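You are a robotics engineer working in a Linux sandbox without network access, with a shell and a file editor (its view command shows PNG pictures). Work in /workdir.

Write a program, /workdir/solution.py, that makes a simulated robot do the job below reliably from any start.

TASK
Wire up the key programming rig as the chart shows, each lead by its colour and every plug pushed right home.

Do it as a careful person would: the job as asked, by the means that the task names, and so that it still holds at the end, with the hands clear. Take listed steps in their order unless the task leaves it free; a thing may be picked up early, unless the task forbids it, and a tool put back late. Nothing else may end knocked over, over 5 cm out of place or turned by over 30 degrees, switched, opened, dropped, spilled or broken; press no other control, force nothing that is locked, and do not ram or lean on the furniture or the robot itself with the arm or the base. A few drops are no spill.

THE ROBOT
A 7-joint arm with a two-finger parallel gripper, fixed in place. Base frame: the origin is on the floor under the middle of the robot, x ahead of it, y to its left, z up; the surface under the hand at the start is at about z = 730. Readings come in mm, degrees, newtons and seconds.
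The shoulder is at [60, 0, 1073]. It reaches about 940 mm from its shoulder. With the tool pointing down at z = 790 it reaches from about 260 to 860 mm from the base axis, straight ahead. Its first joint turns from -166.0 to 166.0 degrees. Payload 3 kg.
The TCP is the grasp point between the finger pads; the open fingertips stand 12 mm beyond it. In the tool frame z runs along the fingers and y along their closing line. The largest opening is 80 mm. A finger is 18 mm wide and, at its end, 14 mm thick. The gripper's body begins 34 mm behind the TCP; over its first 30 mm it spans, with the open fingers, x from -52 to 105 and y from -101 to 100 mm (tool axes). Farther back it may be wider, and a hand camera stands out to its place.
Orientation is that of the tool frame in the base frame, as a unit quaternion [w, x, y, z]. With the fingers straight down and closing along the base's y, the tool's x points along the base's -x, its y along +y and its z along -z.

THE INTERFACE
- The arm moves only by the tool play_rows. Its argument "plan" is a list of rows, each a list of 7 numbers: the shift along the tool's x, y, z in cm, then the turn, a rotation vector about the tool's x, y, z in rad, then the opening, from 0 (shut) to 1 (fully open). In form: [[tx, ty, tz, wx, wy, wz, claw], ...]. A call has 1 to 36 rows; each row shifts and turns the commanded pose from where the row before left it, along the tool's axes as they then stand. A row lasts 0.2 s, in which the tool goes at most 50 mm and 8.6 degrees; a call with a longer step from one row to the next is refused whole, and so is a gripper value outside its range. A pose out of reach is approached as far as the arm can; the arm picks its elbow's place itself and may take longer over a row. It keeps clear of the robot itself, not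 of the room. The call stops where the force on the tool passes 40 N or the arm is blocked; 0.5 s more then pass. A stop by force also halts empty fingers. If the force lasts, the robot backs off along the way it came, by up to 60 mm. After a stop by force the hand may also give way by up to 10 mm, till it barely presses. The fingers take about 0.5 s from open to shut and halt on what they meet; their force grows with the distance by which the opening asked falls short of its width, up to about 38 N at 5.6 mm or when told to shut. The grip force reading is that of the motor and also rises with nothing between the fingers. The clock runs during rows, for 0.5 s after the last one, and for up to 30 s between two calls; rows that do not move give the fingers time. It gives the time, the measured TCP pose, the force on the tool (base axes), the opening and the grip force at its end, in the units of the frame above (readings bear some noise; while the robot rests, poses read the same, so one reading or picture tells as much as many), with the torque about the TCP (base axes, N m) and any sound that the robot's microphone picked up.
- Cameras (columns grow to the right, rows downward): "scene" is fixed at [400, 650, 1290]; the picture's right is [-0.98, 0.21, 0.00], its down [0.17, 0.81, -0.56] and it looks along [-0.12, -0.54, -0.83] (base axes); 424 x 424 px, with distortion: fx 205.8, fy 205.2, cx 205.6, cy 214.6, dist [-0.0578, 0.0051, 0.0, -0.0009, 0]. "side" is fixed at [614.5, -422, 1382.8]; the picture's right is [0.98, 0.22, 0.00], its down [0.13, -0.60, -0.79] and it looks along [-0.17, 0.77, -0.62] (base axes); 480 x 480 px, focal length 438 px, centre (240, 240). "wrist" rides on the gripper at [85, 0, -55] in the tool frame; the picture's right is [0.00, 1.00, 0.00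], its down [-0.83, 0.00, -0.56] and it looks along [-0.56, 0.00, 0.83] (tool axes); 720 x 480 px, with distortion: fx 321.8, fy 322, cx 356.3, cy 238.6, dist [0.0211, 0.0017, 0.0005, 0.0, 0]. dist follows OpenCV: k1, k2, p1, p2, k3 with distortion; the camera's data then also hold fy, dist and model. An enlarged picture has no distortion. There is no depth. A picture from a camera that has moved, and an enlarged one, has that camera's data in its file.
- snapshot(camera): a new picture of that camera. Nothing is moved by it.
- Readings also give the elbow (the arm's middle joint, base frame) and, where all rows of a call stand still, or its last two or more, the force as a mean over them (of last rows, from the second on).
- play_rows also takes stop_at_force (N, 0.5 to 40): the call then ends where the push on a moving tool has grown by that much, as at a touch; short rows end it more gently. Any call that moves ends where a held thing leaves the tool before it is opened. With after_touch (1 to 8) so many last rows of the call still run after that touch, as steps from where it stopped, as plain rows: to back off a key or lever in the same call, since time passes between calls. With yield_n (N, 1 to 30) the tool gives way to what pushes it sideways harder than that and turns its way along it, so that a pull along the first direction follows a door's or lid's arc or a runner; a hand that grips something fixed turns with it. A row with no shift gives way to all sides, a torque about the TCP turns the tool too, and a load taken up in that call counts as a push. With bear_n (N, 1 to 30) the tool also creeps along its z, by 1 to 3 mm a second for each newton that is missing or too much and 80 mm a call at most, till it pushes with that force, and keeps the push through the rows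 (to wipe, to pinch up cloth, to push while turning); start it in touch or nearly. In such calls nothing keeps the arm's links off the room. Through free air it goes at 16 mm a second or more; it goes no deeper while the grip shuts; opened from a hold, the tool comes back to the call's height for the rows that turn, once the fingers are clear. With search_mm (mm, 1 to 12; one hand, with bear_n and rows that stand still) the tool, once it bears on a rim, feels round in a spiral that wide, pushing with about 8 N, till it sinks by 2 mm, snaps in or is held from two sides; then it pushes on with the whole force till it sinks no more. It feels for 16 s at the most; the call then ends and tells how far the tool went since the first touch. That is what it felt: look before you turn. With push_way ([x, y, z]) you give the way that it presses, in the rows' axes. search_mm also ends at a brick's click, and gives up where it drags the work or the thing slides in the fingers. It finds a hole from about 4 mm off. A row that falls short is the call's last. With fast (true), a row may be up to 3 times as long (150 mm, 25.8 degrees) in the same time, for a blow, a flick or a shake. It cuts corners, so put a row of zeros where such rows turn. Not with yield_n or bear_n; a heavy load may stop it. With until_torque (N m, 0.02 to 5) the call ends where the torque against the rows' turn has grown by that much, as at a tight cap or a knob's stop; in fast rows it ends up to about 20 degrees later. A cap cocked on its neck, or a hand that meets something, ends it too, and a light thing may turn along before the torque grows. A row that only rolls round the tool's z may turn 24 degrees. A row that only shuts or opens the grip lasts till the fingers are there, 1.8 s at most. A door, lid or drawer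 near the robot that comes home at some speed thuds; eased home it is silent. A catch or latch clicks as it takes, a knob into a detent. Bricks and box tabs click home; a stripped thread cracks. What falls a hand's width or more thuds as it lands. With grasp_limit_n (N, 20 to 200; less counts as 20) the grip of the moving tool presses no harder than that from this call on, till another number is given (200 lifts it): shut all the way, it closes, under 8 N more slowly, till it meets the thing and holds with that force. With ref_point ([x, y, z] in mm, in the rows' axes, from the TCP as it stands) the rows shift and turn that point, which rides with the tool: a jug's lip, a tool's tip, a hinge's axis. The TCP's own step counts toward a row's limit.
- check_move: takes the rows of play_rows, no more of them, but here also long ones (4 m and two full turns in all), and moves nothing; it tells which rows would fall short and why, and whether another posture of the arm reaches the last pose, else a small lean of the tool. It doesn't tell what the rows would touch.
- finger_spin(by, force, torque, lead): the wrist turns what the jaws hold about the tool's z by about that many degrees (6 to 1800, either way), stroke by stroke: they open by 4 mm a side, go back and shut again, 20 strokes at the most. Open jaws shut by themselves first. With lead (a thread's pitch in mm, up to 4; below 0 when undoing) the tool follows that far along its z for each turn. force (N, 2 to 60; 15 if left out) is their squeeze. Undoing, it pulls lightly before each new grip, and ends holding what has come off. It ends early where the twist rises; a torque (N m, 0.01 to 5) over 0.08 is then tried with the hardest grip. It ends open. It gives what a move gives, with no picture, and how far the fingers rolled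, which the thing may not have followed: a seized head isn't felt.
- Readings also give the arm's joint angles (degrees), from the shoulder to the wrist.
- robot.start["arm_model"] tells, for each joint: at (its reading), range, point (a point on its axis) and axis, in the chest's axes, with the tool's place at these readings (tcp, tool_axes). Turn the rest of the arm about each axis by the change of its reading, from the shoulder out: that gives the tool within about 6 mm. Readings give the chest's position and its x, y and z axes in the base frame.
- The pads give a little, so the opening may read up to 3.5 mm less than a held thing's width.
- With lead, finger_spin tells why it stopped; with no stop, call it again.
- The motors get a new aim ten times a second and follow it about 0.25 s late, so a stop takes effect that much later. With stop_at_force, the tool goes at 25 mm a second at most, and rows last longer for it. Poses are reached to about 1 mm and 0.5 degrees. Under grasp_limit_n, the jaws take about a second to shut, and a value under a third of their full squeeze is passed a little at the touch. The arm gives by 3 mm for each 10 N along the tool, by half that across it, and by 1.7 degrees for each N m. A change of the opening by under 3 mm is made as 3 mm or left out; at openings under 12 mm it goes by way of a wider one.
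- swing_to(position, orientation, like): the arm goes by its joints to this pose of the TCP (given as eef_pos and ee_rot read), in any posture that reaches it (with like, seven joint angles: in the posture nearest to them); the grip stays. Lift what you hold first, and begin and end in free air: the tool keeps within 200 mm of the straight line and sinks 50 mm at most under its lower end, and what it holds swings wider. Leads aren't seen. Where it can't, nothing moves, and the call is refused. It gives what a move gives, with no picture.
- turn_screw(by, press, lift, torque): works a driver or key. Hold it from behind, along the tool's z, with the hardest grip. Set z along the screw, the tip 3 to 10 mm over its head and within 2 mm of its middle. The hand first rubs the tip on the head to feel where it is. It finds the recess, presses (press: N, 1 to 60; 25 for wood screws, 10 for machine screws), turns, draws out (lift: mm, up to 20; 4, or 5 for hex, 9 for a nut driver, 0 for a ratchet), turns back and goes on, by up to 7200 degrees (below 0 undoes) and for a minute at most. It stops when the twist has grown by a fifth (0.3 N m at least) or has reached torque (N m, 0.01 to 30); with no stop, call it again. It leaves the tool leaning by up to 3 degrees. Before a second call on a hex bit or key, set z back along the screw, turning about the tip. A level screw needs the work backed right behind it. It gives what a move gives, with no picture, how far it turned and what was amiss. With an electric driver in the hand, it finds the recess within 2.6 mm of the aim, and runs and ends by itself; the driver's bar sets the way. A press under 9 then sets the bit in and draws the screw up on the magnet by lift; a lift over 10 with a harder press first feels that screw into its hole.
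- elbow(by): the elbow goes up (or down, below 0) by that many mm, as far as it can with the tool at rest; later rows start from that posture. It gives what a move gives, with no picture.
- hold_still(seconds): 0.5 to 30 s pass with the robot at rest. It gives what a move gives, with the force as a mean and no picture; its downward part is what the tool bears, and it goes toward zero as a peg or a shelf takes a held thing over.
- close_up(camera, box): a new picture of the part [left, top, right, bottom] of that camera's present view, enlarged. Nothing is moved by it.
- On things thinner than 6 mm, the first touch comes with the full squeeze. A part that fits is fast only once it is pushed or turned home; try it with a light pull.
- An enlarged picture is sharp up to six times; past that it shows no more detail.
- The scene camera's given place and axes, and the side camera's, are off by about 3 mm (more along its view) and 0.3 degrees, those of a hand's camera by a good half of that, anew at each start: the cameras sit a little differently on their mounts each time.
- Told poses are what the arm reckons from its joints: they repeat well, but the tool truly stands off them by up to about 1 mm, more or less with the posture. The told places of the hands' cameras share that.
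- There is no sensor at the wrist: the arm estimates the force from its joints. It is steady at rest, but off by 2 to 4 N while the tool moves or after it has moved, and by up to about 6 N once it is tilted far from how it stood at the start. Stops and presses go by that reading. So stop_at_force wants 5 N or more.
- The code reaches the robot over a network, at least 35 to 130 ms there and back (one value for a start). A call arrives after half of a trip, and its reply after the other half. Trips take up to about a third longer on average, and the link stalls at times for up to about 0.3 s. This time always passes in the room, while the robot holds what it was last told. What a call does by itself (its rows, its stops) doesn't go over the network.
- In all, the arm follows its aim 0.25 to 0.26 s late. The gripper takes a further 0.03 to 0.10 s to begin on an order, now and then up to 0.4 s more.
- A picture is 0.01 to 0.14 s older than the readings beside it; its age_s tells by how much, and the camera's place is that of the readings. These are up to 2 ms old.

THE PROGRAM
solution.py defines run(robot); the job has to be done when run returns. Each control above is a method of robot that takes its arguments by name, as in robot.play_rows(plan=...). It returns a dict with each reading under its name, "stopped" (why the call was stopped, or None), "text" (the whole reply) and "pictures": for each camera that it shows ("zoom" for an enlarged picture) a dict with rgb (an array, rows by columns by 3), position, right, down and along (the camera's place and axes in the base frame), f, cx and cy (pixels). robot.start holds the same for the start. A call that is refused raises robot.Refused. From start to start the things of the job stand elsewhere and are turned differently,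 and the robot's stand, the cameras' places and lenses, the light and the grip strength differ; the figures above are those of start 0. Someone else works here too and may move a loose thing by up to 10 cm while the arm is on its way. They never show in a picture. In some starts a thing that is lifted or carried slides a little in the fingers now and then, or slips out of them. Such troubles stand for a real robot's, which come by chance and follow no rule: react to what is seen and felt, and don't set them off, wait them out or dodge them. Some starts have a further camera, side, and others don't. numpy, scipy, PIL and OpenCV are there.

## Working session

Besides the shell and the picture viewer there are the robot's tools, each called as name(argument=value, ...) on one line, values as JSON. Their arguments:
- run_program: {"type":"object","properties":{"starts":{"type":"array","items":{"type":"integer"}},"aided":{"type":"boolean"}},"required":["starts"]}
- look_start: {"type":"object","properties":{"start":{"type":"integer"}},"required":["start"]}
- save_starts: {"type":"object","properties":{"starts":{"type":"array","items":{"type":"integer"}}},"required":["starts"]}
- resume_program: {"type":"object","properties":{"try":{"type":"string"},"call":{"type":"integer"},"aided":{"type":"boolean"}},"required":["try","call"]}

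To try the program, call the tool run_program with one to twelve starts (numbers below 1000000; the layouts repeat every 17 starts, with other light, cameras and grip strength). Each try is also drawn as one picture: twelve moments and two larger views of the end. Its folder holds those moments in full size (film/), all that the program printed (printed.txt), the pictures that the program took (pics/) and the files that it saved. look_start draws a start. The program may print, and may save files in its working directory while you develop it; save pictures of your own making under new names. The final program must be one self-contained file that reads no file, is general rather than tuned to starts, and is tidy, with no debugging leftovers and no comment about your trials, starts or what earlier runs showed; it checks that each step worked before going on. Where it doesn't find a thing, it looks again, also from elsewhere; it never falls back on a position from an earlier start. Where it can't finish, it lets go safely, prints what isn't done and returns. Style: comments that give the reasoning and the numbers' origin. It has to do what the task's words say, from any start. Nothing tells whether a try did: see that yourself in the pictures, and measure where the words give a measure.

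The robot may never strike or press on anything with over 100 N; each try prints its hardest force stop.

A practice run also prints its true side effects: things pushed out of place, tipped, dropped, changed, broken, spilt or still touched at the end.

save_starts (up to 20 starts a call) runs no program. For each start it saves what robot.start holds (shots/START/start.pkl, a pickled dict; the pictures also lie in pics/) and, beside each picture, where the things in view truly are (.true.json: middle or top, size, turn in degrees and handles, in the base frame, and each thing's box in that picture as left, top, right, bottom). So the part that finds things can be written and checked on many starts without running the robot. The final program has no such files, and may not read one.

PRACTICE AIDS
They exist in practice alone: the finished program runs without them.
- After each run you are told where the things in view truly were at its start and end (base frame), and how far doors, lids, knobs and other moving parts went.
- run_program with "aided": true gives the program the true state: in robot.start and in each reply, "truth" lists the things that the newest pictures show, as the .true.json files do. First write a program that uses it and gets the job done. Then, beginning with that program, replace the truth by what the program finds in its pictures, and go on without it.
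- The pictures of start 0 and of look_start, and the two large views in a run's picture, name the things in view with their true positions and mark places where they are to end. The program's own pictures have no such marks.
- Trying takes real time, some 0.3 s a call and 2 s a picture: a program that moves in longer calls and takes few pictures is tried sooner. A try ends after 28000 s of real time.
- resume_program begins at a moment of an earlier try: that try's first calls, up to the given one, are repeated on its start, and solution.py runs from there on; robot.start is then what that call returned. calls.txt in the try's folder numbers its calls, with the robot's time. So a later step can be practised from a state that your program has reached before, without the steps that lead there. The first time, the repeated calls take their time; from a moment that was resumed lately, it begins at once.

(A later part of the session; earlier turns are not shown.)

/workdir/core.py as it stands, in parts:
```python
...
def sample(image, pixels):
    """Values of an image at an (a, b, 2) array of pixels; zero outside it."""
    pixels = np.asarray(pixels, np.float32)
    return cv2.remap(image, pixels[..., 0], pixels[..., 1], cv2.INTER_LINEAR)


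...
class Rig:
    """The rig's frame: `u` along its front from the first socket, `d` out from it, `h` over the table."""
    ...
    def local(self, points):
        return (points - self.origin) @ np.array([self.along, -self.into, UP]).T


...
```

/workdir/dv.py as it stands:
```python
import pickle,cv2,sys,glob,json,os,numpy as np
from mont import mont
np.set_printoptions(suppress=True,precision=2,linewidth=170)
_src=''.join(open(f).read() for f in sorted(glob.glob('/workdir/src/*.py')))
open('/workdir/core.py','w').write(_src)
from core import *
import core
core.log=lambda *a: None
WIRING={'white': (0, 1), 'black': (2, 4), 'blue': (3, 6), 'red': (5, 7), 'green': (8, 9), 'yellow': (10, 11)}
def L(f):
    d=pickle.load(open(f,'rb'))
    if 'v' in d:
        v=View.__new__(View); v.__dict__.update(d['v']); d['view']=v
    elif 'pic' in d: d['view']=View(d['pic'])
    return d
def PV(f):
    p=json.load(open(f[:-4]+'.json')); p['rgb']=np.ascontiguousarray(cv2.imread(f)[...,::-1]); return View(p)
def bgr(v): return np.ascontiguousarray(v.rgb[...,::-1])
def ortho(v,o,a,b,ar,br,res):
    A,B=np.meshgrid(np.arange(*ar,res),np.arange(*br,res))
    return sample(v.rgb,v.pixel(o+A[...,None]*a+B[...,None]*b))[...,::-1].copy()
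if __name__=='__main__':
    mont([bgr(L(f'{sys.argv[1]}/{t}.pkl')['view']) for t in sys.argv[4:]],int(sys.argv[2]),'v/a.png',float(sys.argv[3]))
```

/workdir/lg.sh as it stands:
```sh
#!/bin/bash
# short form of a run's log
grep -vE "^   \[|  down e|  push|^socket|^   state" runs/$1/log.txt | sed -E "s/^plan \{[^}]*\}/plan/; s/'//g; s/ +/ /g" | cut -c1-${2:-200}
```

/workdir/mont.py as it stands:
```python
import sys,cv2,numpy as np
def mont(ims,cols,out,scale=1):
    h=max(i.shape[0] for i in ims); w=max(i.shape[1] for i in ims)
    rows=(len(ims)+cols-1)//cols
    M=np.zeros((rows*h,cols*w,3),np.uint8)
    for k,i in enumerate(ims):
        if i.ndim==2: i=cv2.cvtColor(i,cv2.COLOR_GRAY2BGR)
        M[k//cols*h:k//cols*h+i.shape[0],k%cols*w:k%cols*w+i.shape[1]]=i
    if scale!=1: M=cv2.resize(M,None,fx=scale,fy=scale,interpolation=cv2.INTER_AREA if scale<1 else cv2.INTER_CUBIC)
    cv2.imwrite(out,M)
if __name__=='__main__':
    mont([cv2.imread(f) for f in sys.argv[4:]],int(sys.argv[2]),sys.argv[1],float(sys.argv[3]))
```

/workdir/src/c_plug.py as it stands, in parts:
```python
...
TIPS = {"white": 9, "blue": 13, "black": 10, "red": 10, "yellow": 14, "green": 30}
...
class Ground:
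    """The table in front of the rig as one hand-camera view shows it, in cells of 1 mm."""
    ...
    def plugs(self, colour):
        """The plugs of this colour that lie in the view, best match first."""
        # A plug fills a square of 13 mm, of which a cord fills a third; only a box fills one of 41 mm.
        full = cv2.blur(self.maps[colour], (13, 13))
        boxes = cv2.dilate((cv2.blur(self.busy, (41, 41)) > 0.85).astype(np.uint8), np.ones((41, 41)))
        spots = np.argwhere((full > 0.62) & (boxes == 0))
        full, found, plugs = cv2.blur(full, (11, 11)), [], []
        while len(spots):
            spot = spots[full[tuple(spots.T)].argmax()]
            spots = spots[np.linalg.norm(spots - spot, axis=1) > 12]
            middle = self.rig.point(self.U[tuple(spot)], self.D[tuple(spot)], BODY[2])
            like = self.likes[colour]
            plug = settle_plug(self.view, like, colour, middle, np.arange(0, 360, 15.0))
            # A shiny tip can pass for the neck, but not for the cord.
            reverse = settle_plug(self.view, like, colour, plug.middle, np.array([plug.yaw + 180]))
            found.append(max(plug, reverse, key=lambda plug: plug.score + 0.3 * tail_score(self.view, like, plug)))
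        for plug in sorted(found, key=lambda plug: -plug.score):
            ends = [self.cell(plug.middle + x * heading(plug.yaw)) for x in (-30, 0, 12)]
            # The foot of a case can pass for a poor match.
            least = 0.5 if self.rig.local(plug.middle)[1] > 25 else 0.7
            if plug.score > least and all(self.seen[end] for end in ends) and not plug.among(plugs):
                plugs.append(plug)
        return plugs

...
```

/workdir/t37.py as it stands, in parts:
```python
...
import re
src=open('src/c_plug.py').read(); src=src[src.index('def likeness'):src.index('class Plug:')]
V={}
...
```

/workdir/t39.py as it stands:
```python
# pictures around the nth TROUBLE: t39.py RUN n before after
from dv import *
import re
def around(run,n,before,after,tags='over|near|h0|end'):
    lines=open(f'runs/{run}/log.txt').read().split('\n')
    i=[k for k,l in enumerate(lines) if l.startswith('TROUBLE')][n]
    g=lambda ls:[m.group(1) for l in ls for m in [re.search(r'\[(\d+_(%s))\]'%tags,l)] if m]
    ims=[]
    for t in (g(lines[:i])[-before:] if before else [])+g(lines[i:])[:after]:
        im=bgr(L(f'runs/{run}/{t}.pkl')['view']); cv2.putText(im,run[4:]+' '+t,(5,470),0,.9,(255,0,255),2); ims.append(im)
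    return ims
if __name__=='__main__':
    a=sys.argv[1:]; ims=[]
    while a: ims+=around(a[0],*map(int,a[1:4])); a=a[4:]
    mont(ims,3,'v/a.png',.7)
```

run_program(starts=[35,40,41,30,53,55,56,59,60,63,65,66], aided=true)

```text
start 35: the program ran to its end; ended at 752 s after 477 calls; force stops 0; side effects: none; picture: runs/029_start35/film.png
truly, at the start (base frame, mm): green lead middle [261.0, 394.0, 734.0]; green plug middle [331.0, 472.0, 737.0], turned -56.0 degrees; green plug middle [360.0, 429.0, 737.0], turned -56.0 degrees; black lead middle [321.0, 298.0, 734.0]; black plug middle [374.0, 376.0, 737.0], turned -50.0 degrees; black plug middle [407.0, 337.0, 737.0], turned -50.0 degrees; white lead middle [387.0, 206.0, 734.0]; white plug middle [437.0, 287.0, 737.0], turned -48.0 degrees; white plug middle [472.0, 248.0, 737.0], turned -48.0 degrees; yellow lead middle [515.0, 212.0, 734.0]; yellow plug middle [529.0, 297.0, 737.0], turned -76.0 degrees; yellow plug middle [541.0, 246.0, 737.0], turned -76.0 degrees; blue lead middle [528.0, 158.0, 734.0]; blue plug middle [604.0, 218.0, 738.0], turned -66.0 degrees; blue plug middle [625.0, 171.0, 737.0], turned -66.0 degrees; red lead middle [625.0, -39.0, 734.0]
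truly, at the end (base frame, mm): green lead middle [612.0, 159.0, 752.0]; green plug middle [660.0, 249.0, 772.0], turned -45.0 degrees; green plug middle [702.0, 208.0, 772.0], turned -45.0 degrees; black lead middle [427.0, 344.0, 753.0]; black plug middle [454.0, 441.0, 772.0], turned -45.0 degrees; black plug middle [524.0, 371.0, 772.0], turned -46.0 degrees; white lead middle [338.0, 434.0, 752.0]; white plug middle [375.0, 520.0, 772.0], turned -45.0 degrees; white plug middle [424.0, 470.0, 772.0], turned -45.0 degrees; yellow lead middle [754.0, 82.0, 753.0]; yellow plug middle [726.0, 172.0, 772.0], turned -45.0 degrees; yellow plug middle [776.0, 122.0, 772.0], turned -45.0 degrees; blue lead middle [480.0, 300.0, 757.0]; blue plug middle [485.0, 412.0, 772.0], turned -45.0 degrees; blue plug middle [595.0, 303.0, 772.0], turned -45.0 degrees; red lead middle [527.0, 245.0, 753.0]

start 40: the program ran to its end; ended at 677 s after 444 calls; force stops 0; side effects: none; picture: runs/029_start40/film.png
truly, at the start (base frame, mm): green lead middle [343.0, 376.0, 734.0]; green plug middle [422.0, 445.0, 737.0], turned -63.0 degrees; green plug middle [445.0, 399.0, 737.0], turned -63.0 degrees; black lead middle [453.0, 234.0, 734.0]; black plug middle [442.0, 330.0, 737.0], turned -10.0 degrees; black plug middle [508.0, 314.0, 738.0], turned -19.0 degrees; white lead middle [482.0, 228.0, 735.0]; white plug middle [562.0, 279.0, 737.0], turned -74.0 degrees; white plug middle [577.0, 228.0, 737.0], turned -74.0 degrees; yellow lead middle [578.0, 142.0, 734.0]; yellow plug middle [637.0, 219.0, 737.0], turned -53.0 degrees; yellow plug middle [669.0, 177.0, 737.0], turned -53.0 degrees; blue lead middle [683.0, 70.0, 734.0]; blue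 plug middle [723.0, 158.0, 737.0], turned -40.0 degrees; blue plug middle [763.0, 125.0, 737.0], turned -40.0 degrees; red lead middle [720.0, -7.0, 734.0]
truly, at the end (base frame, mm): green lead middle [718.0, 124.0, 752.0]; green plug middle [766.0, 214.0, 772.0], turned -45.0 degrees; green plug middle [808.0, 172.0, 772.0], turned -45.0 degrees; black lead middle [533.0, 308.0, 756.0]; black plug middle [560.0, 405.0, 772.0], turned -45.0 degrees; black plug middle [630.0, 336.0, 772.0], turned -45.0 degrees; white lead middle [444.0, 399.0, 751.0]; white plug middle [481.0, 485.0, 772.0], turned -45.0 degrees; white plug middle [530.0, 435.0, 772.0], turned -45.0 degrees; yellow lead middle [793.0, 49.0, 752.0]; yellow plug middle [832.0, 137.0, 772.0], turned -45.0 degrees; yellow plug middle [882.0, 87.0, 772.0], turned -45.0 degrees; blue lead middle [586.0, 263.0, 758.0]; blue plug middle [591.0, 377.0, 772.0], turned -45.0 degrees; blue plug middle [701.0, 267.0, 772.0], turned -45.0 degrees; red lead middle [633.0, 210.0, 754.0]

start 41: the program ran to its end; ended at 691 s after 434 calls; force stops 0; side effects: none; picture: runs/029_start41/film.png
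truly, at the start (base frame, mm): green lead middle [144.0, 424.0, 734.0]; green plug middle [196.0, 515.0, 737.0], turned -44.0 degrees; green plug middle [234.0, 479.0, 737.0], turned -44.0 degrees; black lead middle [228.0, 320.0, 734.0]; black plug middle [264.0, 408.0, 737.0], turned -38.0 degrees; black plug middle [305.0, 376.0, 737.0], turned -38.0 degrees; white lead middle [333.0, 292.0, 734.0]; white plug middle [383.0, 377.0, 737.0], turned -54.0 degrees; white plug middle [414.0, 335.0, 737.0], turned -54.0 degrees; yellow lead middle [274.0, 216.0, 734.0]; yellow plug middle [338.0, 289.0, 738.0], turned -57.0 degrees; yellow plug middle [366.0, 246.0, 737.0], turned -56.0 degrees; blue lead middle [519.0, 133.0, 734.0]; blue plug middle [509.0, 229.0, 737.0], turned -10.0 degrees; blue plug middle [561.0, 220.0, 737.0], turned -9.0 degrees; red lead middle [544.0, 66.0, 735.0]
truly, at the end (base frame, mm): green lead middle [506.0, 195.0, 752.0]; green plug middle [554.0, 285.0, 772.0], turned -45.0 degrees; green plug middle [596.0, 243.0, 772.0], turned -45.0 degrees; black lead middle [321.0, 379.0, 757.0]; black plug middle [348.0, 476.0, 772.0], turned -45.0 degrees; black plug middle [418.0, 406.0, 772.0], turned -45.0 degrees; white lead middle [240.0, 461.0, 753.0]; white plug middle [268.0, 555.0, 772.0], turned -45.0 degrees; white plug middle [318.0, 505.0, 772.0], turned -44.0 degrees; yellow lead middle [581.0, 119.0, 752.0]; yellow plug middle [620.0, 208.0, 772.0], turned -45.0 degrees; yellow plug middle [670.0, 157.0, 772.0], turned -45.0 degrees; blue lead middle [374.0, 333.0, 759.0]; blue plug middle [379.0, 447.0, 772.0], turned -44.0 degrees; blue plug middle [488.0, 338.0, 772.0], turned -45.0 degrees; red lead middle [420.0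, 280.0, 755.0]

start 30: the program ran to its end; ended at 629 s after 409 calls; force stops 0; side effects: none; picture: runs/029_start30/film.png
truly, at the start (base frame, mm): green lead middle [288.0, 317.0, 734.0]; green plug middle [348.0, 403.0, 737.0], turned -49.0 degrees; green plug middle [382.0, 364.0, 737.0], turned -49.0 degrees; black lead middle [423.0, 282.0, 734.0]; black plug middle [451.0, 372.0, 737.0], turned -34.0 degrees; black plug middle [495.0, 343.0, 737.0], turned -34.0 degrees; white lead middle [478.0, 206.0, 734.0]; white plug middle [528.0, 286.0, 737.0], turned -48.0 degrees; white plug middle [562.0, 247.0, 737.0], turned -48.0 degrees; yellow lead middle [424.0, 120.0, 734.0]; yellow plug middle [475.0, 203.0, 737.0], turned -47.0 degrees; yellow plug middle [510.0, 165.0, 737.0], turned -47.0 degrees; blue lead middle [527.0, 98.0, 734.0]; blue plug middle [579.0, 180.0, 737.0], turned -48.0 degrees; blue plug middle [614.0, 141.0, 737.0], turned -48.0 degrees; red lead middle [628.0, 11.0, 734.0]
truly, at the end (base frame, mm): green lead middle [647.0, 124.0, 752.0]; green plug middle [695.0, 214.0, 772.0], turned -45.0 degrees; green plug middle [737.0, 172.0, 772.0], turned -45.0 degrees; black lead middle [463.0, 309.0, 753.0]; black plug middle [489.0, 405.0, 772.0], turned -45.0 degrees; black plug middle [559.0, 336.0, 772.0], turned -45.0 degrees; white lead middle [373.0, 399.0, 752.0]; white plug middle [410.0, 485.0, 772.0], turned -45.0 degrees; white plug middle [459.0, 435.0, 772.0], turned -46.0 degrees; yellow lead middle [723.0, 48.0, 752.0]; yellow plug middle [761.0, 137.0, 772.0], turned -45.0 degrees; yellow plug middle [811.0, 87.0, 772.0], turned -45.0 degrees; blue lead middle [516.0, 264.0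, 756.0]; blue plug middle [521.0, 377.0, 772.0], turned -45.0 degrees; blue plug middle [630.0, 267.0, 772.0], turned -45.0 degrees; red lead middle [562.0, 210.0, 754.0]

start 53: the program ran to its end; ended at 685 s after 454 calls; force stops 0; side effects: none; picture: runs/029_start53/film.png
truly, at the start (base frame, mm): green lead middle [124.0, 455.0, 733.0]; green plug middle [195.0, 533.0, 737.0], turned -58.0 degrees; green plug middle [222.0, 489.0, 737.0], turned -58.0 degrees; black lead middle [245.0, 370.0, 734.0]; black plug middle [307.0, 441.0, 737.0], turned -57.0 degrees; black plug middle [335.0, 398.0, 737.0], turned -57.0 degrees; white lead middle [315.0, 258.0, 735.0]; white plug middle [351.0, 346.0, 737.0], turned -39.0 degrees; white plug middle [392.0, 313.0, 737.0], turned -38.0 degrees; yellow lead middle [383.0, 253.0, 734.0]; yellow plug middle [462.0, 309.0, 737.0], turned -70.0 degrees; yellow plug middle [480.0, 260.0, 737.0], turned -70.0 degrees; blue lead middle [446.0, 151.0, 734.0]; blue plug middle [513.0, 221.0, 737.0], turned -60.0 degrees; blue plug middle [540.0, 176.0, 737.0], turned -60.0 degrees; red lead middle [469.0, 1.0, 733.0]
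truly, at the end (base frame, mm): green lead middle [507.0, 193.0, 752.0]; green plug middle [554.0, 285.0, 772.0], turned -45.0 degrees; green plug middle [596.0, 243.0, 772.0], turned -45.0 degrees; black lead middle [321.0, 379.0, 754.0]; black plug middle [348.0, 476.0, 771.0], turned -45.0 degrees; black plug middle [417.0, 407.0, 772.0], turned -45.0 degrees; white lead middle [232.0, 469.0, 752.0]; white plug middle [268.0, 555.0, 772.0], turned -45.0 degrees; white plug middle [318.0, 506.0, 772.0], turned -45.0 degrees; yellow lead middle [581.0, 119.0, 752.0]; yellow plug middle [620.0, 208.0, 772.0], turned -45.0 degrees; yellow plug middle [670.0, 157.0, 772.0], turned -45.0 degrees; blue lead middle [374.0, 334.0, 757.0]; blue plug middle [379.0, 448.0, 772.0], turned -45.0 degrees; blue plug middle [488.0, 338.0, 772.0], turned -45.0 degrees; red lead middle [420.0, 280.0, 754.0]

start 55: the program ran to its end; ended at 703 s after 468 calls; force stops 0; side effects: none; picture: runs/029_start55/film.png
truly, at the start (base frame, mm): green lead middle [284.0, 321.0, 735.0]; green plug middle [322.0, 419.0, 737.0], turned -36.0 degrees; green plug middle [364.0, 388.0, 738.0], turned -35.0 degrees; black lead middle [357.0, 304.0, 734.0]; black plug middle [433.0, 361.0, 737.0], turned -69.0 degrees; black plug middle [452.0, 313.0, 737.0], turned -69.0 degrees; white lead middle [434.0, 208.0, 734.0]; white plug middle [497.0, 278.0, 737.0], turned -58.0 degrees; white plug middle [525.0, 234.0, 737.0], turned -58.0 degrees; yellow lead middle [500.0, 144.0, 734.0]; yellow plug middle [579.0, 201.0, 737.0], turned -69.0 degrees; yellow plug middle [597.0, 152.0, 738.0], turned -70.0 degrees; blue lead middle [593.0, 135.0, 734.0]; blue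 plug middle [668.0, 195.0, 737.0], turned -66.0 degrees; blue plug middle [689.0, 148.0, 737.0], turned -66.0 degrees; red lead middle [645.0, 29.0, 734.0]
truly, at the end (base frame, mm): green lead middle [647.0, 125.0, 752.0]; green plug middle [695.0, 214.0, 772.0], turned -45.0 degrees; green plug middle [737.0, 172.0, 772.0], turned -45.0 degrees; black lead middle [462.0, 309.0, 755.0]; black plug middle [489.0, 405.0, 772.0], turned -45.0 degrees; black plug middle [559.0, 336.0, 772.0], turned -45.0 degrees; white lead middle [373.0, 399.0, 752.0]; white plug middle [410.0, 485.0, 772.0], turned -45.0 degrees; white plug middle [459.0, 435.0, 772.0], turned -45.0 degrees; yellow lead middle [723.0, 48.0, 752.0]; yellow plug middle [761.0, 137.0, 772.0], turned -45.0 degrees; yellow plug middle [811.0, 87.0, 772.0], turned -45.0 degrees; blue lead middle [515.0, 263.0, 758.0]; blue plug middle [521.0, 377.0, 772.0], turned -45.0 degrees; blue plug middle [630.0, 267.0, 772.0], turned -45.0 degrees; red lead middle [562.0, 210.0, 754.0]

start 56: the program ran to its end; ended at 717 s after 442 calls; force stops 0; side effects: none; picture: runs/029_start56/film.png
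truly, at the start (base frame, mm): green lead middle [313.0, 496.0, 733.0]; green plug middle [397.0, 561.0, 737.0], turned -69.0 degrees; green plug middle [415.0, 512.0, 737.0], turned -69.0 degrees; black lead middle [433.0, 355.0, 734.0]; black plug middle [434.0, 450.0, 737.0], turned -17.0 degrees; black plug middle [484.0, 435.0, 737.0], turned -17.0 degrees; white lead middle [502.0, 307.0, 734.0]; white plug middle [553.0, 386.0, 737.0], turned -49.0 degrees; white plug middle [588.0, 346.0, 737.0], turned -49.0 degrees; yellow lead middle [543.0, 217.0, 734.0]; yellow plug middle [593.0, 300.0, 737.0], turned -46.0 degrees; yellow plug middle [630.0, 263.0, 737.0], turned -48.0 degrees; blue lead middle [568.0, 142.0, 734.0]; blue plug middle [652.0, 189.0, 737.0], turned -78.0 degrees; blue plug middle [664.0, 138.0, 737.0], turned -76.0 degrees; red lead middle [700.0, 103.0, 734.0]
truly, at the end (base frame, mm): green lead middle [679.0, 234.0, 754.0]; green plug middle [731.0, 320.0, 772.0], turned -45.0 degrees; green plug middle [772.0, 278.0, 772.0], turned -146.0 degrees; black lead middle [499.0, 415.0, 752.0]; black plug middle [525.0, 511.0, 772.0], turned -45.0 degrees; black plug middle [594.0, 442.0, 772.0], turned -45.0 degrees; white lead middle [409.0, 505.0, 752.0]; white plug middle [445.0, 591.0, 772.0], turned -45.0 degrees; white plug middle [495.0, 541.0, 772.0], turned -45.0 degrees; yellow lead middle [758.0, 154.0, 752.0]; yellow plug middle [796.0, 243.0, 772.0], turned -45.0 degrees; yellow plug middle [847.0, 193.0, 772.0], turned -45.0 degrees; blue lead middle [551.0, 370.0, 755.0]; blue plug middle [556.0, 483.0, 772.0], turned -45.0 degrees; blue plug middle [665.0, 373.0, 772.0], turned -45.0 degrees; red lead middle [597.0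, 316.0, 753.0]

start 59: the program ran to its end; ended at 671 s after 433 calls; force stops 0; side effects: none; picture: runs/029_start59/film.png
truly, at the start (base frame, mm): green lead middle [220.0, 426.0, 734.0]; green plug middle [262.0, 522.0, 737.0], turned -38.0 degrees; green plug middle [303.0, 490.0, 737.0], turned -38.0 degrees; black lead middle [353.0, 343.0, 734.0]; black plug middle [376.0, 435.0, 737.0], turned -30.0 degrees; black plug middle [421.0, 409.0, 737.0], turned -30.0 degrees; white lead middle [400.0, 263.0, 734.0]; white plug middle [449.0, 344.0, 737.0], turned -47.0 degrees; white plug middle [484.0, 306.0, 737.0], turned -47.0 degrees; yellow lead middle [455.0, 133.0, 734.0]; yellow plug middle [455.0, 230.0, 737.0], turned -15.0 degrees; yellow plug middle [505.0, 217.0, 737.0], turned -17.0 degrees; blue lead middle [539.0, 148.0, 734.0]; blue plug middle [607.0, 217.0, 737.0], turned -60.0 degrees; blue plug middle [633.0, 172.0, 737.0], turned -60.0 degrees; red lead middle [589.0, 54.0, 734.0]
truly, at the end (base frame, mm): green lead middle [577.0, 195.0, 752.0]; green plug middle [625.0, 285.0, 772.0], turned -45.0 degrees; green plug middle [666.0, 243.0, 772.0], turned -45.0 degrees; black lead middle [392.0, 379.0, 755.0]; black plug middle [419.0, 476.0, 772.0], turned -45.0 degrees; black plug middle [488.0, 407.0, 772.0], turned -45.0 degrees; white lead middle [303.0, 469.0, 752.0]; white plug middle [339.0, 555.0, 772.0], turned -45.0 degrees; white plug middle [389.0, 505.0, 772.0], turned -44.0 degrees; yellow lead middle [652.0, 119.0, 752.0]; yellow plug middle [690.0, 208.0, 772.0], turned -45.0 degrees; yellow plug middle [741.0, 157.0, 772.0], turned -45.0 degrees; blue lead middle [444.0, 334.0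, 757.0]; blue plug middle [450.0, 447.0, 772.0], turned -45.0 degrees; blue plug middle [559.0, 338.0, 772.0], turned -45.0 degrees; red lead middle [491.0, 280.0, 754.0]

start 60: the program ran to its end; ended at 754 s after 485 calls; force stops 0; side effects: none; picture: runs/029_start60/film.png
truly, at the start (base frame, mm): green lead middle [224.0, 469.0, 734.0]; green plug middle [282.0, 556.0, 737.0], turned -48.0 degrees; green plug middle [317.0, 517.0, 737.0], turned -48.0 degrees; black lead middle [346.0, 400.0, 733.0]; black plug middle [360.0, 482.0, 737.0], turned -9.0 degrees; black plug middle [412.0, 474.0, 737.0], turned -9.0 degrees; white lead middle [346.0, 328.0, 734.0]; white plug middle [414.0, 394.0, 737.0], turned -62.0 degrees; white plug middle [438.0, 348.0, 737.0], turned -62.0 degrees; yellow lead middle [463.0, 239.0, 734.0]; yellow plug middle [502.0, 329.0, 737.0], turned -39.0 degrees; yellow plug middle [543.0, 296.0, 737.0], turned -39.0 degrees; blue lead middle [534.0, 205.0, 734.0]; blue plug middle [594.0, 281.0, 737.0], turned -54.0 degrees; blue plug middle [625.0, 239.0, 737.0], turned -54.0 degrees; red lead middle [601.0, 131.0, 734.0]
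truly, at the end (base frame, mm): green lead middle [576.0, 266.0, 752.0]; green plug middle [625.0, 355.0, 772.0], turned -45.0 degrees; green plug middle [666.0, 314.0, 772.0], turned -45.0 degrees; black lead middle [383.0, 469.0, 753.0]; black plug middle [419.0, 547.0, 772.0], turned -45.0 degrees; black plug middle [488.0, 477.0, 772.0], turned -45.0 degrees; white lead middle [303.0, 540.0, 752.0]; white plug middle [339.0, 626.0, 772.0], turned -45.0 degrees; white plug middle [389.0, 576.0, 772.0], turned -45.0 degrees; yellow lead middle [652.0, 190.0, 752.0]; yellow plug middle [690.0, 278.0, 772.0], turned -45.0 degrees; yellow plug middle [741.0, 228.0, 772.0], turned -45.0 degrees; blue lead middle [445.0, 405.0, 757.0]; blue plug middle [450.0, 518.0, 772.0], turned -45.0 degrees; blue plug middle [559.0, 409.0, 772.0], turned -45.0 degrees; red lead middle [491.0, 351.0, 754.0]
the black plug had to be pulled into the open
the red plug had to be pulled into the open

start 63: the program ran to its end; ended at 663 s after 435 calls; force stops 0; side effects: none; picture: runs/029_start63/film.png
truly, at the start (base frame, mm): green lead middle [238.0, 324.0, 734.0]; green plug middle [319.0, 390.0, 737.0], turned -65.0 degrees; green plug middle [341.0, 343.0, 737.0], turned -65.0 degrees; black lead middle [397.0, 238.0, 734.0]; black plug middle [409.0, 332.0, 737.0], turned -23.0 degrees; black plug middle [457.0, 311.0, 737.0], turned -23.0 degrees; white lead middle [417.0, 141.0, 734.0]; white plug middle [443.0, 231.0, 737.0], turned -32.0 degrees; white plug middle [487.0, 204.0, 737.0], turned -32.0 degrees; yellow lead middle [491.0, 82.0, 734.0]; yellow plug middle [533.0, 170.0, 737.0], turned -41.0 degrees; yellow plug middle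 [572.0, 136.0, 737.0], turned -41.0 degrees; blue lead middle [569.0, 32.0, 734.0]; blue plug middle [622.0, 112.0, 737.0], turned -49.0 degrees; blue plug middle [656.0, 73.0, 737.0], turned -49.0 degrees; red lead middle [643.0, -30.0, 734.0]
truly, at the end (base frame, mm): green lead middle [612.0, 89.0, 752.0]; green plug middle [660.0, 179.0, 772.0], turned -45.0 degrees; green plug middle [702.0, 137.0, 772.0], turned -45.0 degrees; black lead middle [427.0, 273.0, 755.0]; black plug middle [454.0, 370.0, 772.0], turned -45.0 degrees; black plug middle [524.0, 300.0, 772.0], turned -45.0 degrees; white lead middle [338.0, 363.0, 751.0]; white plug middle [375.0, 449.0, 772.0], turned -45.0 degrees; white plug middle [424.0, 399.0, 772.0], turned -45.0 degrees; yellow lead middle [687.0, 13.0, 752.0]; yellow plug middle [726.0, 101.0, 772.0], turned -45.0 degrees; yellow plug middle [776.0, 51.0, 772.0], turned -45.0 degrees; blue lead middle [480.0, 228.0, 757.0]; blue plug middle [485.0, 342.0, 772.0], turned -45.0 degrees; blue plug middle [595.0, 232.0, 771.0], turned -45.0 degrees; red lead middle [527.0, 174.0, 753.0]

start 65: the program ran to its end; ended at 748 s after 491 calls; force stops 0; side effects: none; picture: runs/029_start65/film.png
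truly, at the start (base frame, mm): green lead middle [316.0, 430.0, 734.0]; green plug middle [391.0, 503.0, 737.0], turned -60.0 degrees; green plug middle [417.0, 458.0, 737.0], turned -60.0 degrees; black lead middle [385.0, 312.0, 734.0]; black plug middle [445.0, 385.0, 737.0], turned -55.0 degrees; black plug middle [475.0, 342.0, 737.0], turned -55.0 degrees; white lead middle [491.0, 265.0, 734.0]; white plug middle [535.0, 349.0, 737.0], turned -44.0 degrees; white plug middle [572.0, 313.0, 737.0], turned -44.0 degrees; yellow lead middle [533.0, 165.0, 734.0]; yellow plug middle [600.0, 235.0, 737.0], turned -59.0 degrees; yellow plug middle [627.0, 190.0, 737.0], turned -59.0 degrees; blue lead middle [641.0, 72.0, 734.0]; blue plug middle [688.0, 151.0, 737.0], turned -45.0 degrees; blue plug middle [713.0, 137.0, 737.0], turned -34.0 degrees; red lead middle [687.0, 17.0, 734.0]
truly, at the end (base frame, mm): green lead middle [683.0, 160.0, 752.0]; green plug middle [731.0, 249.0, 772.0], turned -45.0 degrees; green plug middle [772.0, 208.0, 772.0], turned -45.0 degrees; black lead middle [497.0, 344.0, 757.0]; black plug middle [525.0, 441.0, 772.0], turned -45.0 degrees; black plug middle [594.0, 371.0, 772.0], turned -45.0 degrees; white lead middle [409.0, 434.0, 752.0]; white plug middle [445.0, 520.0, 772.0], turned -45.0 degrees; white plug middle [495.0, 470.0, 772.0], turned -45.0 degrees; yellow lead middle [758.0, 84.0, 752.0]; yellow plug middle [796.0, 172.0, 772.0], turned -45.0 degrees; yellow plug middle [847.0, 122.0, 772.0], turned -45.0 degrees; blue lead middle [550.0, 298.0, 761.0]; blue plug middle [665.0, 303.0, 772.0], turned 135.0 degrees; blue plug middle [556.0, 412.0, 772.0], turned 135.0 degrees; red lead middle [597.0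, 245.0, 756.0]
a blue plug was not in sight
the blue plug had to be pulled into the open

start 66: the program ran to its end; ended at 670 s after 436 calls; force stops 0; side effects: none; picture: runs/029_start66/film.png
truly, at the start (base frame, mm): green lead middle [195.0, 434.0, 734.0]; green plug middle [252.0, 522.0, 737.0], turned -47.0 degrees; green plug middle [287.0, 484.0, 737.0], turned -47.0 degrees; black lead middle [287.0, 341.0, 734.0]; black plug middle [350.0, 412.0, 737.0], turned -57.0 degrees; black plug middle [378.0, 368.0, 737.0], turned -57.0 degrees; white lead middle [385.0, 254.0, 734.0]; white plug middle [431.0, 337.0, 737.0], turned -45.0 degrees; white plug middle [468.0, 300.0, 737.0], turned -45.0 degrees; yellow lead middle [422.0, 182.0, 734.0]; yellow plug middle [488.0, 253.0, 737.0], turned -58.0 degrees; yellow plug middle [516.0, 209.0, 737.0], turned -58.0 degrees; blue lead middle [503.0, 89.0, 734.0]; blue plug middle [561.0, 167.0, 737.0], turned -52.0 degrees; blue plug middle [593.0, 126.0, 737.0], turned -52.0 degrees; red lead middle [618.0, 53.0, 734.0]
truly, at the end (base frame, mm): green lead middle [576.0, 195.0, 752.0]; green plug middle [625.0, 285.0, 772.0], turned -45.0 degrees; green plug middle [666.0, 243.0, 772.0], turned -45.0 degrees; black lead middle [391.0, 379.0, 757.0]; black plug middle [419.0, 476.0, 772.0], turned -45.0 degrees; black plug middle [488.0, 406.0, 772.0], turned -45.0 degrees; white lead middle [303.0, 469.0, 752.0]; white plug middle [339.0, 555.0, 772.0], turned -45.0 degrees; white plug middle [389.0, 506.0, 772.0], turned -45.0 degrees; yellow lead middle [652.0, 119.0, 752.0]; yellow plug middle [690.0, 208.0, 772.0], turned -45.0 degrees; yellow plug middle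 [741.0, 157.0, 772.0], turned -45.0 degrees; blue lead middle [444.0, 334.0, 759.0]; blue plug middle [450.0, 448.0, 772.0], turned -45.0 degrees; blue plug middle [559.0, 338.0, 772.0], turned -45.0 degrees; red lead middle [491.0, 280.0, 756.0]
```

```bash
cd /workdir; for r in runs/029*; do echo $r $(grep -h " seated [0-9]" $r/log.txt | awk '{printf "%s ",$4}') $(grep -c "by outline" $r/log.txt) $(grep END $r/log.txt | sed 's/.*}//'); done; grep -h "by outline" runs/029*/log.txt; ./lg.sh 029_start65 170 | grep -vE "swing e|resync|truth|^held| seated |free True" | grep -B5 -A4 TROUBLE; python3 - <<'E'
from t39 import *
ims=around('029_start65',0,5,0)+around('029_start65',1,2,0)
for r,k in (('029_start56',4),('029_start53',2)):
    ims.append(bgr(L(sorted(glob.glob(f'runs/{r}/*_end.pkl'))[k])['view']))
mont(ims,3,'v/a.png',.7)
E
```

```text
runs/029_start30 0.0 0.25 -0.0 -0.0 0.0 -0.0 -0.25 -0.25 -0.5 -0.25 0.0 -0.0 0 []
runs/029_start35 0.0 0.0 -0.0 -0.0 0.25 0.0 0.5 0.25 0.25 0.5 0.25 0.25 1 []
runs/029_start40 -0.25 -0.25 0.0 -0.25 0.25 0.25 0.5 0.5 1.0 1.0 1.5 1.5 1 []
runs/029_start41 1.0 1.25 0.0 0.75 0.5 0.5 0.25 0.5 0.5 0.5 0.75 0.75 0 []
runs/029_start53 0.75 0.75 0.75 0.25 0.5 0.5 0.25 0.25 0.25 -0.0 0.25 0.0 0 []
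runs/029_start55 0.75 0.5 0.5 0.75 0.75 0.5 0.25 0.25 -0.0 -0.0 -0.5 -0.5 0 []
runs/029_start56 1.0 0.75 -0.0 -0.0 0.75 0.5 0.75 0.75 0.0 -0.5 -0.5 -0.75 0 []
runs/029_start59 -0.25 -0.25 0.0 0.0 0.25 0.0 0.75 0.5 0.5 0.5 1.0 0.75 0 []
runs/029_start60 1.0 1.25 0.25 0.75 0.5 0.75 0.5 0.5 0.5 0.5 0.25 0.25 0 []
runs/029_start63 0.5 0.75 -0.0 0.25 0.25 0.25 -0.0 -0.5 -0.5 -0.25 -1.5 -1.5 0 []
runs/029_start65 0.5 0.5 0.25 0.25 0.5 0.5 0.5 0.5 0.75 0.75 1.25 1.0 0 []
runs/029_start66 -0.0 0.0 -0.25 0.0 -0.25 -0.25 0.25 0.25 0.25 0.0 0.5 0.25 0 []
  by outline 0.77 [-0.6 -0.4  0. ] 0
  by outline 0.79 [ 0.  -0.5  0. ] 4
rig [458.2 529.3 730.1] 45.0 True [ 0.1 -0.1 0.1] last 685
chart [[whi whi bla blu bla red blu red gre gre yel yel, 8], [, 0]]
chart [[whi whi bla blu bla red blu red gre gre yel yel, 24], [, 0]]
tug blue [468. 143. 5.] 12.62 cost 0.5 from target 1.41
 cord e [ 0.3 -0.4 0.2] F [-0.9, 0.0, 0.9] o 2.2 45.3 j [10, 44, -1, 107, 9, 27, -57] []
TROUBLE a blue plug was not in sight
plan 68.28 [[red, 630.0], [yellow, None], [blue, 330.0], [green, None], [white, None], [black, None], [blue, None], [red, None]]
ends red first 1 goal 655.0 landing None
pick red [585.1 128.2 7.6] -22.0 1.0 cost 0.55 twist 0.0 open 27.2 pitch 11
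pick red [553.7 102.4 7.6] 24.0 1.0 cost 0.18 twist 0.0 open 27.2 pitch 10
--
plan 40.1 [[blue, 330.0], [green, None], [white, None], [black, None], [blue, None], [red, None]]
ends blue first 0 goal 305.0 landing None
pick blue [384.7 131.7 7.6] 13.0 1.0 cost 16.5 twist -30.0 open 37.25 pitch 10
tug blue [391. 162. 5.] 13.54 cost 0.89 from target 1.24
 cord e [-0.1 -0. -0.1] F [0.4, -0.3, 0.8] o 5.0 45.0 j [16, 38, -2, 120, 11, 20, -54] []
TROUBLE the blue plug had to be pulled into the open
plan 38.64 [[blue, 330.0], [green, None], [white, None], [black, None], [blue, None], [red, None]]
ends blue first 0 goal 305.0 landing None
pick blue [338.6 130.8 7.6] 2.0 1.0 cost 0.69 twist 0.0 open 27.2 pitch 10
pick blue [393.3 114.5 7.6] -27.0 1.0 cost 1.82 twist 0.0 open 27.2 pitch 10
```

View /workdir/v/a.png

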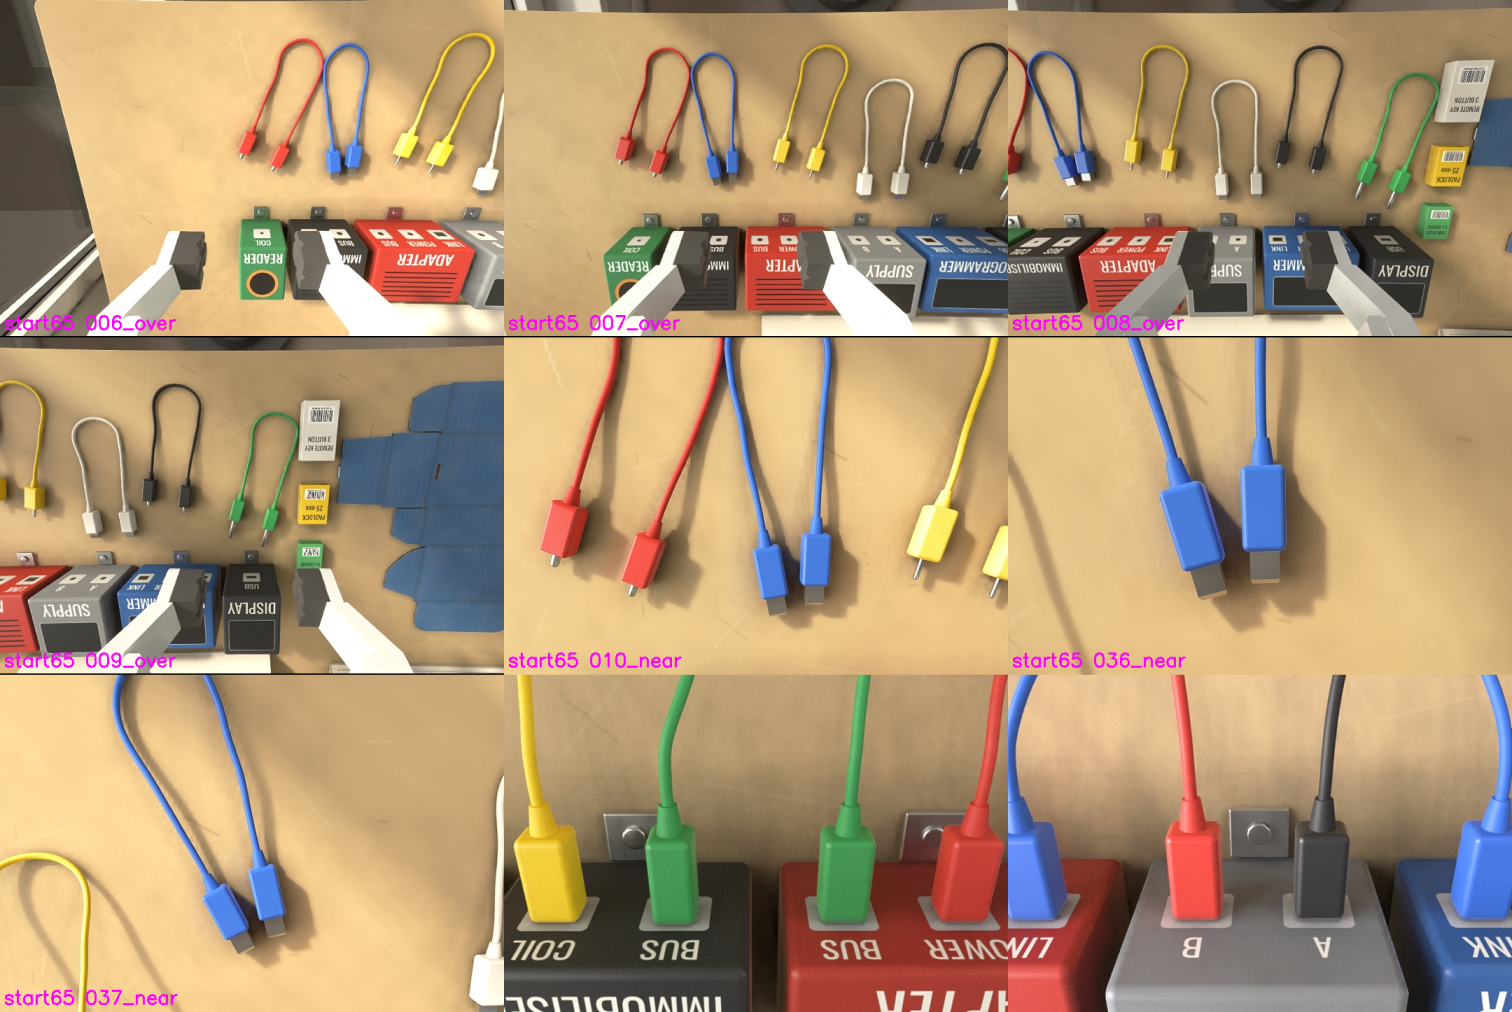

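```bash
cd /workdir && python3 - <<'E'
from dv import *
for n in ('003','004','005','006','007','008'):
    for f in glob.glob(f'runs/029_start65/{n}_over.pkl'):
        d=L(f); rig=Rig(d['rig']['origin'],d['rig']['yaw']); g=Ground(d['view'],rig)
        m=cv2.blur(g.busy,(41,41))[90:160,620:740]
        print(f,rig.local(d['view'].o)[0].round(),'fill',m.max().round(2),[(rig.local(p.middle)[:2].round(),round(p.score,2)) for p in g.plugs('blue')])
        big=[cv2.blur(g.busy,(k,k))[90:160,620:740].max().round(2) for k in (41,45,51)]
        box=[[cv2.blur(g.busy,(k,k))[a:b,60:135].max().round(2) for k in (41,45,51)] for a,b in ((20,70),(80,140),(150,250))]
        print(big,np.array(box).round(2).tolist())
E
```

```text
runs/029_start65/003_over.pkl 61.0 fill 0.13 []
[np.float32(0.13), np.float32(0.11), np.float32(0.09)] [[0.7599999904632568, 0.6399999856948853, 0.550000011920929], [0.9800000190734863, 0.9700000286102295, 0.9399999976158142], [0.9800000190734863, 0.9800000190734863, 0.9900000095367432]]
runs/029_start65/004_over.pkl 300.0 fill 0.91 []
[np.float32(0.91), np.float32(0.87), np.float32(0.8)] [[0.3499999940395355, 0.30000001192092896, 0.25], [0.10000000149011612, 0.10999999940395355, 0.14000000059604645], [0.05999999865889549, 0.07000000029802322, 0.07000000029802322]]
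runs/029_start65/005_over.pkl 540.0 fill 0.9 [(array([431., 119.]), np.float32(0.52))]
[np.float32(0.9), np.float32(0.88), np.float32(0.8)] [[0.0, 0.0, 0.0], [0.0, 0.0, 0.0], [0.0, 0.0, 0.0]]
runs/029_start65/006_over.pkl 581.0 fill 0.9 [(array([431., 111.]), np.float32(0.63))]
[np.float32(0.9), np.float32(0.88), np.float32(0.81)] [[0.0, 0.0, 0.0], [0.0, 0.0, 0.0], [0.0, 0.0, 0.0]]
runs/029_start65/007_over.pkl 401.0 fill 0.9 []
[np.float32(0.9), np.float32(0.87), np.float32(0.79)] [[0.0, 0.0, 0.0], [0.0, 0.0, 0.0], [0.0, 0.0, 0.0]]
runs/029_start65/008_over.pkl 181.0 fill 0.94 []
[np.float32(0.94), np.float32(0.91), np.float32(0.84)] [[0.8399999737739563, 0.800000011920929, 0.699999988079071], [0.9800000190734863, 0.9800000190734863, 0.9700000286102295], [0.9800000190734863, 0.9800000190734863, 0.9800000190734863]]
```

```bash
cd /workdir && cp core.py core_old.py && python3 - <<'E'
p='src/c_plug.py'; s=open(p).read()
def R(a,b):
    global s
    assert s.count(a)==1,(a,s.count(a)); s=s.replace(a,b)
R("only a box fills one of 41 mm.","only a box fills one of 51 mm.")
R("(cv2.blur(self.busy, (41, 41)) > 0.85).astype(np.uint8), np.ones((41, 41)))","(cv2.blur(self.busy, (51, 51)) > 0.88).astype(np.uint8), np.ones((51, 51)))")
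open(p,'w').write(s)
E
cat > t57.py <<'E'
from t51 import *
import core_old as O, random, time
O.log=lambda *a:None
random.seed(2)
fs=sorted(glob.glob('runs/02[89]*/*_over.pkl')); fs=random.sample(fs,110)+sorted(glob.glob('runs/029_start65/00*_over.pkl'))
T=[0,0]
for f in fs:
    d=L(f); rig=Rig(d['rig']['origin'],d['rig']['yaw']); G=O.Ground(d['view'],rig),Ground(d['view'],rig)
    for c in TIPS:
        P=[]
        for i,g in enumerate(G):
            t=time.time(); P.append([(np.round(rig.local(p.middle)[:2]).tolist(),round(float(p.score),2)) for p in g.plugs(c)]); T[i]+=time.time()-t
        if len(P[0])!=len(P[1]): print(f[5:],c,*P)
print(T)
E
time python3 t57.py
```

```text
029_start55/076_over.pkl green [([426.0, -5.0], 0.83)] [([426.0, -5.0], 0.83), ([-86.0, 32.0], 0.57)]
028_start54/090_over.pkl yellow [] [([-85.0, 122.0], 0.53)]
029_start65/005_over.pkl blue [([431.0, 119.0], 0.52)] [([432.0, 107.0], 1.0), ([459.0, 99.0], 1.0)]
028_start54/030_over.pkl yellow [] [([-84.0, 122.0], 0.54)]
029_start66/054_over.pkl white [([63.0, -6.0], 0.97)] [([63.0, -6.0], 0.97), ([-16.0, -6.0], 0.86)]
028_start54/058_over.pkl white [([329.0, 93.0], 1.0), ([380.0, 95.0], 1.0)] [([329.0, 93.0], 1.0), ([380.0, 95.0], 1.0), ([-83.0, 232.0], 0.62)]
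028_start54/058_over.pkl green [([25.0, 95.0], 1.0), ([-24.0, 113.0], 0.99)] [([25.0, 95.0], 1.0), ([-24.0, 113.0], 0.99), ([-86.0, 31.0], 0.54)]
028_start35/090_over.pkl yellow [] [([-83.0, 121.0], 0.59)]
028_start35/111_over.pkl yellow [] [([-83.0, 121.0], 0.55)]
029_start65/068_over.pkl green [] [([-91.0, 31.0], 0.55)]
028_start35/083_over.pkl yellow [] [([-82.0, 121.0], 0.55)]
029_start41/068_over.pkl blue [([300.0, 96.0], 1.0)] [([300.0, 96.0], 1.0), ([144.0, 12.0], 0.73)]
029_start35/093_over.pkl white [] [([-80.0, 169.0], 0.65), ([-80.0, 224.0], 0.59)]
029_start56/082_over.pkl yellow [([586.0, 94.0], 0.91), ([-77.0, 116.0], 0.71), ([631.0, 99.0], 0.52)] [([586.0, 94.0], 0.91), ([-76.0, 116.0], 0.71), ([-79.0, 79.0], 0.6), ([631.0, 99.0], 0.52)]
029_start59/096_over.pkl red [([216.0, 38.0], 0.51)] []
029_start65/004_over.pkl blue [] [([433.0, 107.0], 0.81), ([459.0, 100.0], 0.78)]
029_start65/005_over.pkl blue [([431.0, 119.0], 0.52)] [([432.0, 107.0], 1.0), ([459.0, 99.0], 1.0)]
029_start65/006_over.pkl blue [([431.0, 111.0], 0.63)] [([459.0, 99.0], 1.0), ([433.0, 107.0], 0.99)]
029_start65/007_over.pkl blue [] [([433.0, 107.0], 1.0), ([459.0, 99.0], 1.0)]
029_start65/008_over.pkl white [([236.0, 72.0], 0.93), ([184.0, 74.0], 0.92)] [([236.0, 72.0], 0.93), ([184.0, 74.0], 0.92), ([444.0, 79.0], 0.53)]
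029_start65/008_over.pkl blue [] [([430.0, 108.0], 0.71), ([460.0, 101.0], 0.69)]
029_start65/008_over.pkl green [([20.0, 91.0], 1.0), ([-31.0, 76.0], 0.97)] [([20.0, 91.0], 1.0), ([-31.0, 76.0], 0.97), ([-86.0, 31.0], 0.66)]
029_start65/009_over.pkl yellow [([311.0, 110.0], 0.94)] [([311.0, 110.0], 0.94), ([-84.0, 122.0], 0.63)]
[66.32026886940002, 71.339115858078]
real	2m41.227s
user	2m42.245s
sys	0m1.409s
```

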